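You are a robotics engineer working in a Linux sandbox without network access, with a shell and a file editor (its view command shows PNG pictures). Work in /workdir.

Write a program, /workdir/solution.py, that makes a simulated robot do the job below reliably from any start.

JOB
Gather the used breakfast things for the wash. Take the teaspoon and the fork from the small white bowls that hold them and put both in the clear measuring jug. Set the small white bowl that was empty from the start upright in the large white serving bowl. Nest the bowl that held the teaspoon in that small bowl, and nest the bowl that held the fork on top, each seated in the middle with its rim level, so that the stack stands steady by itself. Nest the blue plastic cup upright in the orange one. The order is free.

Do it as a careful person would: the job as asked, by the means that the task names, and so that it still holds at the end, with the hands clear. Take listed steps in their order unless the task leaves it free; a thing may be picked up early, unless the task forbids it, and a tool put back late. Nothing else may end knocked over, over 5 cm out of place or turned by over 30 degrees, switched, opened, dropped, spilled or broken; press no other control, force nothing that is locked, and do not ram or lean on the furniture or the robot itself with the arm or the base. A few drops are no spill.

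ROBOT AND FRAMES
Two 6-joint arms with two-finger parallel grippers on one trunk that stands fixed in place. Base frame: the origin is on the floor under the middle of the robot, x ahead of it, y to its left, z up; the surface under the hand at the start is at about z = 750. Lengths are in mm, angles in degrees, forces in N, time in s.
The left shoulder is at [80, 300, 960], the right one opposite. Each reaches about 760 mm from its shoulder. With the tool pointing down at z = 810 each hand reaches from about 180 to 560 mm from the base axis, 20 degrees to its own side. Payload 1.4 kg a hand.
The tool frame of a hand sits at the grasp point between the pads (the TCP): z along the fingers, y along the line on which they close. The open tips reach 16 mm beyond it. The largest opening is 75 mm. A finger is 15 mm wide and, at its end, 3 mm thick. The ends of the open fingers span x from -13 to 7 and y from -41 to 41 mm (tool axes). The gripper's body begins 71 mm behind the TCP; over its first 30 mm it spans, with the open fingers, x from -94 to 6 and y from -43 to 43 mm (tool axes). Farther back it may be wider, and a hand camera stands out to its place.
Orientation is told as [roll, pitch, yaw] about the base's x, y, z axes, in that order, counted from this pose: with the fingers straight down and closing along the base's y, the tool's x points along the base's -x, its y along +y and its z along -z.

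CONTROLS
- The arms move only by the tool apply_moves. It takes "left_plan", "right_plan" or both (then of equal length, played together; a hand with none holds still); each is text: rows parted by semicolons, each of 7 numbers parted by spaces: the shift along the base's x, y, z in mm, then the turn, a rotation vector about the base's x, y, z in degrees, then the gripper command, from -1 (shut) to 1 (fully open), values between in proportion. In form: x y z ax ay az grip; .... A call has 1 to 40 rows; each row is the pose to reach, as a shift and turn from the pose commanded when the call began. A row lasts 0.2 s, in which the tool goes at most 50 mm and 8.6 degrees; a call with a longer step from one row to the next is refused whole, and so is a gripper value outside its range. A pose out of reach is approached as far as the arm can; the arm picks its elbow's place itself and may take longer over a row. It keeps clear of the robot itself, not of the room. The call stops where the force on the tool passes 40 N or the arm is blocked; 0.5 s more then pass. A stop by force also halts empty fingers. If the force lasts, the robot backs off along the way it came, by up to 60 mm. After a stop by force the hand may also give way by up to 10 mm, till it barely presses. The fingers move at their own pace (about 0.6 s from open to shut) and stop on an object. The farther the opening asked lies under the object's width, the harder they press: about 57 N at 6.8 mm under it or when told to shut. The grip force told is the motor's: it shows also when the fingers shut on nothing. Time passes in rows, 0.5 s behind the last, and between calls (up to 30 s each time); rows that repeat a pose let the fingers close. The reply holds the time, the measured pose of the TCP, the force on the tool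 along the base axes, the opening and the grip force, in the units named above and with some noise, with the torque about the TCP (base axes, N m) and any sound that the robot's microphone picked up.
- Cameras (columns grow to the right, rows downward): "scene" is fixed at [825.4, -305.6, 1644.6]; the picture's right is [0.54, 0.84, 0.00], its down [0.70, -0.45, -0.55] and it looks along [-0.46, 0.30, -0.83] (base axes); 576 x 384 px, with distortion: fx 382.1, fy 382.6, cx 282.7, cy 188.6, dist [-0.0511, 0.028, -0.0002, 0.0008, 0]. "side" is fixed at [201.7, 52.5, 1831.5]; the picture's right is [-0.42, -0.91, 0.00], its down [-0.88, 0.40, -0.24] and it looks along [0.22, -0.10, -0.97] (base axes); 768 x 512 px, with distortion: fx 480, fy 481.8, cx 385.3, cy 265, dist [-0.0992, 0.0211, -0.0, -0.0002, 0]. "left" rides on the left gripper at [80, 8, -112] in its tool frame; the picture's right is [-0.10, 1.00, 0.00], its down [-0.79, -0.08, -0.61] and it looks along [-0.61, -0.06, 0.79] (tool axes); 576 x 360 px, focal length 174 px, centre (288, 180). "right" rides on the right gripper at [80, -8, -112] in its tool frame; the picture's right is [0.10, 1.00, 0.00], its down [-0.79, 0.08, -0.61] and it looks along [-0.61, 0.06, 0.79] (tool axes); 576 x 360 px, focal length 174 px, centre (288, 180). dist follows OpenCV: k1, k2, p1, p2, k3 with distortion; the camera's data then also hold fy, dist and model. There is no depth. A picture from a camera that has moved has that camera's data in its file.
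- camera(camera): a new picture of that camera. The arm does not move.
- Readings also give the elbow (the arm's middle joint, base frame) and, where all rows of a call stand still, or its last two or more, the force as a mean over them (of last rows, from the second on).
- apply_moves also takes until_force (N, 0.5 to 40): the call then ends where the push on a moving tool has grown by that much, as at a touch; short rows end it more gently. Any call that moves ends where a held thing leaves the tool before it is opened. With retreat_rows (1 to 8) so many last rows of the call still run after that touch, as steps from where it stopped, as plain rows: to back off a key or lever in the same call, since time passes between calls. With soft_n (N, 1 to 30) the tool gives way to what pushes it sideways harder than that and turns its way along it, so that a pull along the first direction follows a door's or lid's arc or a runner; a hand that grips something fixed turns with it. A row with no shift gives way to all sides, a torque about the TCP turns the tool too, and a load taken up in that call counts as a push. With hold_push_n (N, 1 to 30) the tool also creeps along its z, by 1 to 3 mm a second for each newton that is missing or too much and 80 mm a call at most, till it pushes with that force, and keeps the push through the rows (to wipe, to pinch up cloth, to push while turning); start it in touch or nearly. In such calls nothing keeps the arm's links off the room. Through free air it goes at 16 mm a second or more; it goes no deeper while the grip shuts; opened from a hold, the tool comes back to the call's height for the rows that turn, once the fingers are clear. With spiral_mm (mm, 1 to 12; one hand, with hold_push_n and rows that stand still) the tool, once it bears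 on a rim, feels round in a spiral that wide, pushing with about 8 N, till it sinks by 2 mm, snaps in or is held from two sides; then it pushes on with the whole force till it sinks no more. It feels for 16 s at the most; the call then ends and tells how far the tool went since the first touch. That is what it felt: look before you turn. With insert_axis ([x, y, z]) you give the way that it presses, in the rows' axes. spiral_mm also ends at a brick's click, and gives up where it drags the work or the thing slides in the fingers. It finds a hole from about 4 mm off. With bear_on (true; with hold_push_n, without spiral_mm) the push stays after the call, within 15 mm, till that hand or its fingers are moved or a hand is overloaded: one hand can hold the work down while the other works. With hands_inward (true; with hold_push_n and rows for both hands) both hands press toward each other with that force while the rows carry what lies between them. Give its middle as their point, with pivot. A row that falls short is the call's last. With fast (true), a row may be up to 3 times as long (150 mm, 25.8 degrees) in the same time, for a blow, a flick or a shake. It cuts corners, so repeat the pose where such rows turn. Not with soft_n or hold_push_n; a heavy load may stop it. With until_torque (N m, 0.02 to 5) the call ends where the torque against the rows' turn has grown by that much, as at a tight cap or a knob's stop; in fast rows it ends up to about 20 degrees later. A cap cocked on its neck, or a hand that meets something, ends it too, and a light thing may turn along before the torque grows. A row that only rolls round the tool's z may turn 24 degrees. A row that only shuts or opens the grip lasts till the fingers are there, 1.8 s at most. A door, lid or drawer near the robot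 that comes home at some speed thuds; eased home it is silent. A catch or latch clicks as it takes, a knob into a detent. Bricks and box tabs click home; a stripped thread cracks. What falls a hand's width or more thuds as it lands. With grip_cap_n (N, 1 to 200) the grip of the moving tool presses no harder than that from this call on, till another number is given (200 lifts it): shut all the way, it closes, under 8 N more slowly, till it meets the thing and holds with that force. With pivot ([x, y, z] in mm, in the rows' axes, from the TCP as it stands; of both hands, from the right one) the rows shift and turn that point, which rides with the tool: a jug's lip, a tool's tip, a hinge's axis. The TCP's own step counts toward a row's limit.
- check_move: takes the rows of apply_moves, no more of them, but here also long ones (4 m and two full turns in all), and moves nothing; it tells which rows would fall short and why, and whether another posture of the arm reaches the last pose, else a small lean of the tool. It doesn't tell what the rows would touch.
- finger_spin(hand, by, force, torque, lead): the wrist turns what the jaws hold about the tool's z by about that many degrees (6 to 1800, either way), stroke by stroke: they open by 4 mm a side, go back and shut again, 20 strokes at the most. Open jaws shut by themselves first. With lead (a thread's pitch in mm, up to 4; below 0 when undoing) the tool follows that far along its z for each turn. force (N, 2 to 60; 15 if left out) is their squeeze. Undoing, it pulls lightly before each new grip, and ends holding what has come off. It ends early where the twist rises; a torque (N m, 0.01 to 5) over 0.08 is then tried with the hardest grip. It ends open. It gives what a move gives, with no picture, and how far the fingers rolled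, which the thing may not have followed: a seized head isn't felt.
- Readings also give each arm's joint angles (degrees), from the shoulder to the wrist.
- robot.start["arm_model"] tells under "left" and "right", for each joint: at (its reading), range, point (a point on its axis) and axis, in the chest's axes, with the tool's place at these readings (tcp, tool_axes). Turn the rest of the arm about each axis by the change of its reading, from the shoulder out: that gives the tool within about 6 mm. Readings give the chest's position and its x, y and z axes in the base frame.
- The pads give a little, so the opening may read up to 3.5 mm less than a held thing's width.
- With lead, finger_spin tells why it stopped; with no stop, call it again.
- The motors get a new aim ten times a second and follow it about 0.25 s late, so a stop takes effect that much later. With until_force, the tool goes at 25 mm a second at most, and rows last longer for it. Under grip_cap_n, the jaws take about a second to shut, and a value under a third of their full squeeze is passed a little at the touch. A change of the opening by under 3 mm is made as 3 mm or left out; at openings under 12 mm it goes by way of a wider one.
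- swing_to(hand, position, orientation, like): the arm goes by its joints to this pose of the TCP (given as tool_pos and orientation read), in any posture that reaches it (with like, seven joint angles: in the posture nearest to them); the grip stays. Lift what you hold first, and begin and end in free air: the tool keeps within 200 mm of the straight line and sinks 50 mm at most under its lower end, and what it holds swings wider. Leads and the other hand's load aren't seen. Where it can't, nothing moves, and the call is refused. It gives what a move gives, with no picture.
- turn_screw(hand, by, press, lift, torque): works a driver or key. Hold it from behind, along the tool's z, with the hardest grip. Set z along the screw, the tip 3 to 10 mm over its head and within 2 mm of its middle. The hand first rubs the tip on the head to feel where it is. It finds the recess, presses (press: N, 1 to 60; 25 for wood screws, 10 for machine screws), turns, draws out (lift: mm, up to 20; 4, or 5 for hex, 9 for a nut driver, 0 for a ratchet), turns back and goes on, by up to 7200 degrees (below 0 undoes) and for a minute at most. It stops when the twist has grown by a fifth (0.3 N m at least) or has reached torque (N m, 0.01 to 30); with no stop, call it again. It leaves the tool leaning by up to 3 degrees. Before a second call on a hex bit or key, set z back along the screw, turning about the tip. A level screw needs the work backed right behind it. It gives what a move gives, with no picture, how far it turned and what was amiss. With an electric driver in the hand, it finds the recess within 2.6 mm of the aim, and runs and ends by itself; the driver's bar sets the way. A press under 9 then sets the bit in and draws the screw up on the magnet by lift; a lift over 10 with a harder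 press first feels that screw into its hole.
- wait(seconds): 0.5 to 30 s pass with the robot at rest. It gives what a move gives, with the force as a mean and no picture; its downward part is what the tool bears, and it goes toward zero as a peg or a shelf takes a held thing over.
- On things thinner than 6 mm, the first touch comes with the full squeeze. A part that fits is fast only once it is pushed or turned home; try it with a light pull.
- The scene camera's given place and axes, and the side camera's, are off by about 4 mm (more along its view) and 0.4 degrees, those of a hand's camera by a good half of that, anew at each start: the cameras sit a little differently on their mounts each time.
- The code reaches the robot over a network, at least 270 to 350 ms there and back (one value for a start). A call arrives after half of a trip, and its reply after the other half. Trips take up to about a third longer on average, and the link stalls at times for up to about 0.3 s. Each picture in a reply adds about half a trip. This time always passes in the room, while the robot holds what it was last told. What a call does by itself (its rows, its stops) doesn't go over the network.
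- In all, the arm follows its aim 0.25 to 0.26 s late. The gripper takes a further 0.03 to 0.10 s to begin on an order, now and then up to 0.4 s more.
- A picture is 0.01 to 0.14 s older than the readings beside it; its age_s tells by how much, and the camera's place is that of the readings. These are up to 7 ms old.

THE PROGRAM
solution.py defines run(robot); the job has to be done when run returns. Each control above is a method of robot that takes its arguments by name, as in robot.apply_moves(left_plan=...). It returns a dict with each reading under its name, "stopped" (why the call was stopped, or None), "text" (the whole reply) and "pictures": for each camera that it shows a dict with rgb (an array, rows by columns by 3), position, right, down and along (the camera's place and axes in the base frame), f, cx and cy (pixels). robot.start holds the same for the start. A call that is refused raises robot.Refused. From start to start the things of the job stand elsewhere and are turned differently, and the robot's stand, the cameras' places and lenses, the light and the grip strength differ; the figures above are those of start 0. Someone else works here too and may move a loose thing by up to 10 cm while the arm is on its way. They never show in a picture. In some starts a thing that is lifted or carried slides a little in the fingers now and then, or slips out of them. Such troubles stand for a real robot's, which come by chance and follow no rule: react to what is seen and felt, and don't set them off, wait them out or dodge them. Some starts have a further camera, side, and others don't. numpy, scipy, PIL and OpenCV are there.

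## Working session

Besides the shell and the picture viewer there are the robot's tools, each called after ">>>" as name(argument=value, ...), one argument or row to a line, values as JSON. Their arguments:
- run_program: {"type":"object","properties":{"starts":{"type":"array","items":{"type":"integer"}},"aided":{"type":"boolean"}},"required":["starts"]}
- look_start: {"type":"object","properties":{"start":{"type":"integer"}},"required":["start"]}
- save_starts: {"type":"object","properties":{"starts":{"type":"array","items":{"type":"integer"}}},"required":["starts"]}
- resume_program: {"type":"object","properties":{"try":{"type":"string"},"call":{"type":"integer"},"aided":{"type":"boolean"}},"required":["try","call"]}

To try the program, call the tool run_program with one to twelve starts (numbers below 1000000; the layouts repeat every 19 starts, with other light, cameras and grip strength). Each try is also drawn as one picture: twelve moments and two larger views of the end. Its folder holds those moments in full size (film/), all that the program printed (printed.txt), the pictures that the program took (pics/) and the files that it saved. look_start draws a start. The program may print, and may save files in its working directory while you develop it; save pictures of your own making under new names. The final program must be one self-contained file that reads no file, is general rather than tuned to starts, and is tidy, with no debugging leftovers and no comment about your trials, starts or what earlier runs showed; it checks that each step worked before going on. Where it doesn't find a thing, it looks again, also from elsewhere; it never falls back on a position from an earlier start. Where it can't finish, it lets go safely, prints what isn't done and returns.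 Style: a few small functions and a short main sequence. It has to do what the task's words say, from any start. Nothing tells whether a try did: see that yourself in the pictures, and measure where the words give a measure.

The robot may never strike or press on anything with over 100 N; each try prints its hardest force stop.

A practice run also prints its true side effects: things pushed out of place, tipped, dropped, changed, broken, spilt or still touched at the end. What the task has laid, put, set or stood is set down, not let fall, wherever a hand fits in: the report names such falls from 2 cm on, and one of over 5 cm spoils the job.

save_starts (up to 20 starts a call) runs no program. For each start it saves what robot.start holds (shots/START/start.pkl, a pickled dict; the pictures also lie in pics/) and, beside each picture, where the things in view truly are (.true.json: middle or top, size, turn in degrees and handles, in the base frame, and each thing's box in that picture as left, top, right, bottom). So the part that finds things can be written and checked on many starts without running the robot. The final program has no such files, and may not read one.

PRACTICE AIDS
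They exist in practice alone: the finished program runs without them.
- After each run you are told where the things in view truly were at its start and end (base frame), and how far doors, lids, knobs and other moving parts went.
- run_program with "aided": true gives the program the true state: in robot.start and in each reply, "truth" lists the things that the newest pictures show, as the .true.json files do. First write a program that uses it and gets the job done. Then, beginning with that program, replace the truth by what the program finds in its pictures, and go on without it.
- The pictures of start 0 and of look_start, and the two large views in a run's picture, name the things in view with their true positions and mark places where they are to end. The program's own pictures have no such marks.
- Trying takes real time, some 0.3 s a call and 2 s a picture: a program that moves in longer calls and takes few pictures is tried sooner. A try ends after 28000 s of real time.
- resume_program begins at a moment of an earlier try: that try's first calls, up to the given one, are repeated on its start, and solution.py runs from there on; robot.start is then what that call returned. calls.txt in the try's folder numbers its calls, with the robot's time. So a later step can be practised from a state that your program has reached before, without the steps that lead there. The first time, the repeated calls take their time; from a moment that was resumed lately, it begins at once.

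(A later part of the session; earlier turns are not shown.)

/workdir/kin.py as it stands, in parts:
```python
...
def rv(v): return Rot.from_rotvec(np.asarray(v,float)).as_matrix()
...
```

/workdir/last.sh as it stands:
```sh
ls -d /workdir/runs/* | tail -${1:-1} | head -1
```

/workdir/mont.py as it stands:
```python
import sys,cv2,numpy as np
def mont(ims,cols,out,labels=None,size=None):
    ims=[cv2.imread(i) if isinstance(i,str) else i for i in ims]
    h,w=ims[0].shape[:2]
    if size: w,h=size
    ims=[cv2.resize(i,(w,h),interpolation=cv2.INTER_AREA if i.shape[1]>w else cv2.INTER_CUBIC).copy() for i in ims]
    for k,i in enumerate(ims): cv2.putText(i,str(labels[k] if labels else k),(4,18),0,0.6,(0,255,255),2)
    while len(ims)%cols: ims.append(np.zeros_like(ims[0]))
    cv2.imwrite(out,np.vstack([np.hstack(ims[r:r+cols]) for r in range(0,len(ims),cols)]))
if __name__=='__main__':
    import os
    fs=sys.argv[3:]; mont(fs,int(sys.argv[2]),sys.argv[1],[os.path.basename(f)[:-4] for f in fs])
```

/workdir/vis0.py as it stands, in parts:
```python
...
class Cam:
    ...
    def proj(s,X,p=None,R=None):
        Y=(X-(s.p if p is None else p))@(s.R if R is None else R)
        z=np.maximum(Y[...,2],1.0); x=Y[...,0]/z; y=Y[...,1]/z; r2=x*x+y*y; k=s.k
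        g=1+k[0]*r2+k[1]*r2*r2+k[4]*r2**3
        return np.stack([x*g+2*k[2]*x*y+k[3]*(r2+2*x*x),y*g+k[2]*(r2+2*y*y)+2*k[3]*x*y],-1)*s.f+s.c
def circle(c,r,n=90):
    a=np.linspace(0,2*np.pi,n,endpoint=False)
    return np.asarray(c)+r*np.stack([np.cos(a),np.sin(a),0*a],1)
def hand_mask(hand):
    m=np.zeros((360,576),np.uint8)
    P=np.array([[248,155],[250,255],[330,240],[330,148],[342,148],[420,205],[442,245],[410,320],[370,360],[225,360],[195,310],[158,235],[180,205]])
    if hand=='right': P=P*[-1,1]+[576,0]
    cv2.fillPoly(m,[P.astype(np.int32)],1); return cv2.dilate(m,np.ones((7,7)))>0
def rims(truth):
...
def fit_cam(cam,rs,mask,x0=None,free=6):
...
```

```bash
cd /workdir; d=$(sh last.sh); sed -E "s/, \('cereal', \[(380.0, 30.0|400.0, -180.0), 784.0\], -90.0, 0, \[750.0, 818.0\]\)//g; s/\.0//g; s/'cereal', //g" $d/dbg.txt | cut -c1-170; python3 mont.py viz/a.png 3 $(ls $d/held*.png | sed -n '1p;3p;7p;8p;9p;10p;12p;13p;14p')
```

```text
calib  412 0.31 dp [ 2.3 -0.9 -5. ] dr [ 0.6  0.1 -2.1]
alpha 250 21.727446693673507
calib  460 0.28 dp [3.  2.  1.3] dr [0.5 0.  0.1]
calib  343 0.35 dp [1.2 0.3 0. ] dr [ 0.1 -0.   0.1]
at err [-0.7  1.  -1.4]
shut l t 14.9 p [351.  172.9 817.5] q [ 33.  19. 122.  28. 109.  11.] f [-0.5  0.2  1.5] open 4 gf 56.3 stop None
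up l t 17.2 p [346.9 169.7 940.9] q [ 33.   9. 103.  58. 107.  11.] f [-2.6  4.1 -6.6] open 4 gf 56.2 stop None
calib  251 0.26 dp [-2.  -1.5 -2.4] dr [-0.1 -0.5 -0. ]
    truth [([368, 238, 903], -85, 2, [865, 941])]
   held c [369.1 236.5 935.1] tiltvec [1.7 2.1] n 58 86 moved [ 5.4 -0.7 -0.9]
alpha 190 36.45128620099552
over l t 20.5 p [515.7 239.1 937.7] q [  9.  26.  81.  53.  80. -69.] f [-8.7  1.3 -7.2] open 4 gf 56.2 stop None
calib  105 0.1 dp [-2.2 -3.3  2.5] dr [ 0.2  1.3 -0.2]
    truth [([582, 249, 902], -145, 3, [863, 941])]
   held c [591.3 251.2 930.8] tiltvec [2.9 1.7] n 76 88 moved [-1.2  3.2  4.3]
calib  86 0.1 dp [-1.6 -1.9  2.5] dr [ 0.3  1.2 -0.1]
    truth [([592, 251, 826], -146, 1, [791, 861])]
   held c [597.8 249.  854.9] tiltvec [ 0.2 -0.2] n 83 87 moved [-0.6 -0.6  1.2]
calib  80 0.17 dp [-1.3 -2.5  2.3] dr [ 0.3  1.2 -0.2]
    truth [([595, 250, 808], -146, 1, [773, 843])]
   held c [599.6 249.  837.3] tiltvec [-0.2 -0.2] n 84 87 moved [-0.7  0.2 -0.4]
down l t 27.2 p [528.1 238.  823.3] q [ 10.  34.  98.  26.  82. -69.] f [ 2.2  0.5 -0.2] open 4 gf 56.2 stop stopped in row 7 (left hand): the force on the tool changed b
calib  86 0.28 dp [-1.6 -5.1  0.5] dr [ 0.6  1.6 -0.3]
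    truth [([601, 249, 793], -146, 1, [757, 829])]
   held c [603.5 249.  821.6] tiltvec [-1.2 -0.1] n 82 87 moved [-0.1  0.1 -1.5]
open l t 29.3 p [526.3 238.1 823. ] q [ 10.  34.  98.  26.  82. -69.] f [-2.4  0.7  0.3] open 15.8 gf 0 stop None
calib  88 0.26 dp [-1.6 -5.5  0.3] dr [ 0.4  1.5 -0.3]
    truth [([601, 249, 792], -146, 0, [758, 826])]
   held c [603.8 248.7 821.6] tiltvec [ 0.1 -0.5] n 74 83 moved [-0.8  2.2  0.2]
calib  94 0.18 dp [-3.  -1.6  1.8] dr [-0.2  0.5  0. ]
    truth [([601, 249, 792], -146, 0, [758, 826])]
   held c [604.6 251.1 821.4] tiltvec [-0.4 -0.1] n 87 100 moved [2.3 1.1 0. ]
alpha 200 39.90681942201903
calib  165 0.19 dp [-0.1 -0.4 -1.5] dr [ 1.  -0.3  0.3]
calib  150 0.25 dp [1.9 0.7 1.3] dr [-0.1  0.1  0. ]
at err [-2.8  3.4 -3.9]
shut l t 43 p [307.2  11.2 816.2] q [ 57.  25. 113.  23. 102. -16.] f [-2.3  2.9  1.6] open 3.2 gf 55.9 stop None
up l t 45.3 p [301.    9.4 933.8] q [ 56.  17.  94.  53.  99. -15.] f [ 3.3 -4.6 -3.5] open 3.2 gf 56.1 stop None
calib  35 0.1 dp [-5.6  2.  -1.3] dr [ 0.7  0.4 -0.5]
    truth [([601, 249, 792], -146, 0, [758, 826]), ([367, 30, 895], -89, 4, [856, 935])]
   held c [376.5  28.7 925.8] tiltvec [ 3.1 -0.3] n 77 86 moved [1.3 1.7 4.8]
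alpha 190 36.45128620099552
over l t 50.7 p [523.6 241.9 959.1] q [  9.  27.  76.  57.  81. -70.] f [-9.9  0.4 -6.7] open 3.2 gf 56.2 stop None
calib  98 0.33 dp [-11.7  -7.4  -4.9] dr [-2.8 -3.8  0.7]
    truth [([601, 249, 792], -146, 0, [758, 826]), ([592, 243, 929], -100, 1, [893, 965])]
   held c [599.6 247.8 957.6] tiltvec [1.8 1.5] n 53 85 moved [-0.4 -1.  -3.5]
calib  48 0.18 dp [-1.6 -7.1  0.7] dr [2.8 1.4 1.4]
    truth [([601, 249, 792], -146, 0, [758, 826]), ([596, 247, 845], -99, 1, [809, 881])]
   held c [601.4 246.6 872.9] tiltvec [-0.6 -2. ] n 75 85 moved [-1.1 -0.5  2. ]
calib  40 0.3 dp [-4.3 -8.1 -3.4] dr [-2.2 -3.7 -2.7]
    truth [([601, 249, 792], -146, 0, [758, 826]), ([598, 244, 827], -99, 1, [791, 862])]
   held c [604.1 247.2 853.5] tiltvec [-0.  -0.6] n 81 85 moved [0.1 0.2 0.4]
down l t 57.2 p [530.8 243.4 846.3] q [  9.  32.  94.  32.  81. -70.] f [ 0.4  0.6 -0.6] open 3.2 gf 56.3 stop stopped in row 5 (left hand): the force on the tool changed
calib  43 0.13 dp [-1.1 -7.5  3.7] dr [-0.4  0.1  1. ]
    truth [([600, 249, 792], -146, 0, [758, 826]), ([603, 245, 819], -99, 2, [782, 856])]
   held c [607.1 248.7 845.1] tiltvec [-0.9 -0.1] n 85 85 moved [ 0.3  0.2 -0. ]
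open l t 59.2 p [530.7 243.3 846.3] q [  9.  32.  94.  32.  81. -70.] f [-0.3 -0.5 -0.1] open 16.2 gf 0 stop None
calib  49 0.14 dp [-1.2 -7.4  3.8] dr [-0.4  0.1  0.9]
    truth [([600, 249, 792], -146, 0, [758, 826]), ([603, 245, 819], -99, 2, [781, 856])]
   held c [607.7 248.9 844.6] tiltvec [-0.3  0.4] n 80 81 moved [0.3 0.6 0.6]
calib  75 0.24 dp [-2.6 -3.8  3.6] dr [-1.6  0.4  1. ]
    truth [([600, 249, 792], -146, 0, [758, 826]), ([603, 245, 819], -99, 2, [781, 856])]
   held c [606.6 251.1 845.7] tiltvec [-0.9  0.4] n 88 97 moved [ 2.  -0.4 -1.8]
```

View /workdir/viz/a.png

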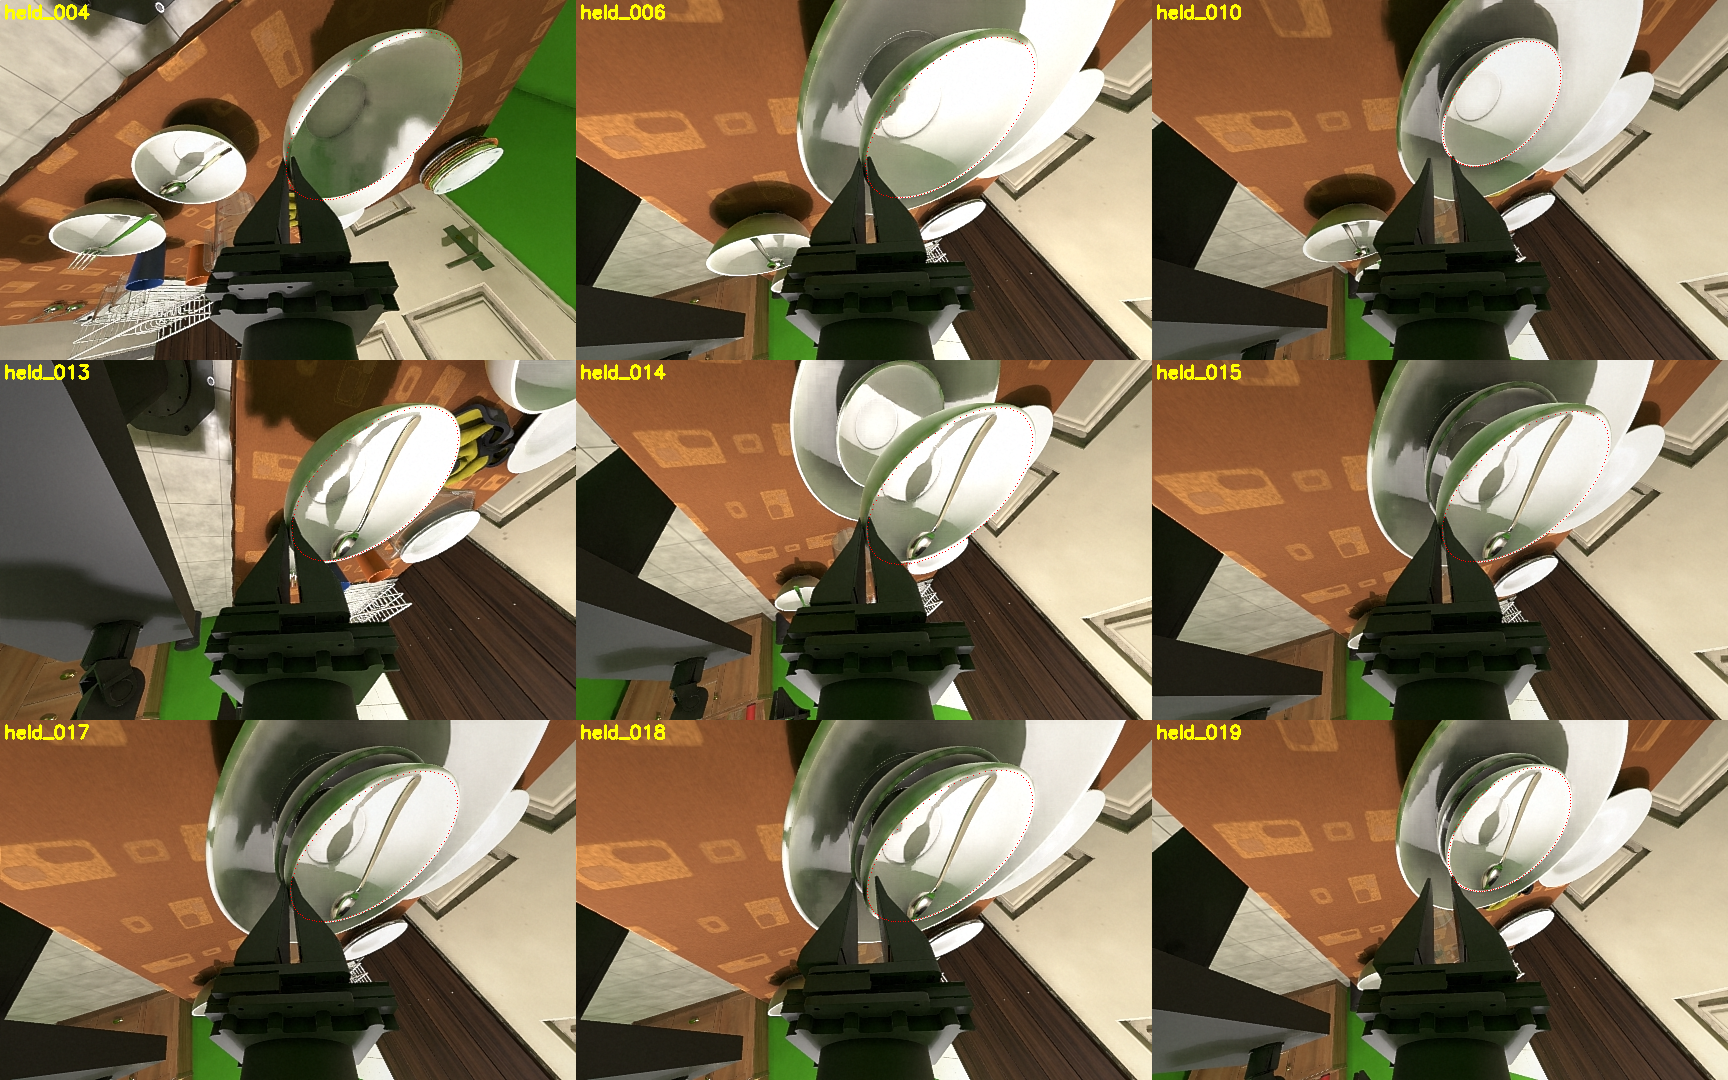

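```bash
cd /workdir
cat > an7.py <<'EOF'
from vis0 import *
np.set_printoptions(precision=1,suppress=True,linewidth=200)
def rect(cam,x,c,vertical,z0,S=6):
    p,Rm=cam.p+x[3:],rv(x[:3])@cam.R
    a,b=np.meshgrid(np.arange(-105,105,1/S),np.arange(25,-25,-1/S))
    X=np.stack([c[0]+(0*b if vertical else b),c[1]+a,z0+(b if vertical else 0*b)],-1); u=cam.proj(X,p,Rm).astype(np.float32)
    im=cv2.remap(cam.rgb[:,:,::-1].copy(),u[...,0],u[...,1],cv2.INTER_CUBIC)
    for aa in range(-100,105,10):
        for bb in range(-20,25,10): cv2.circle(im,((aa+105)*S,(25-bb)*S),3 if aa==bb==0 else 1,(0,0,255),-1)
    return im
d=pickle.load(open('runs/006_start1/log.pkl','rb')); its=d['items']
B=[('b',[480,30,817],75),('b',[480,240,817],75),('b',[500,-180,817],75),('s',[700,250,849],125),('c',[737,-335,849.5],36.5),('c',[709,-233,849.5],36.5)]
o=[]
c=Cam(its[10]['pic']); x=fit_cam(c,B,hand_mask('right')); print(x[:3]); o.append(rect(c,x[0],[500,-180],False,825))
c=Cam(its[7]['pic']); x=fit_cam(c,B,hand_mask('right'),x[0]); print(x[:3]); o.append(rect(c,x[0],[500,-180],True,820))
d=pickle.load(open('runs/005_start3/log.pkl','rb')); its=d['items']; B=rims(d['start']['truth'])
c=Cam(its[2+23]['pic']); x=fit_cam(c,B,hand_mask('right')); print(x[:3]); o.append(rect(c,x[0],[380,30],False,816))
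d=pickle.load(open('runs/009_start3/log.pkl','rb')); its=d['items']
c=Cam(its[3]['pic']); x=fit_cam(c,B,hand_mask('left')); print(x[:3]); o.append(rect(c,x[0],[380,30],True,820))
cv2.imwrite('viz/a.png',np.vstack(o))
EOF
python3 an7.py
```

```text
(array([-0. ,  0.1, -0. ,  5.1,  0.7,  2.6]), 376, np.float64(0.25134813967552816))
(array([ -0. ,   0.1,  -0.1, -17.8,  -0.2,  18.7]), 106, np.float64(0.5470183376936273))
(array([-0.1, -0. ,  0.1, 10.3,  7.5, -3.2]), 314, np.float64(0.19097813655468832))
(array([ 0. ,  0. , -0. ,  4.1,  4.9, -3. ]), 314, np.float64(0.4104243591439727))
```

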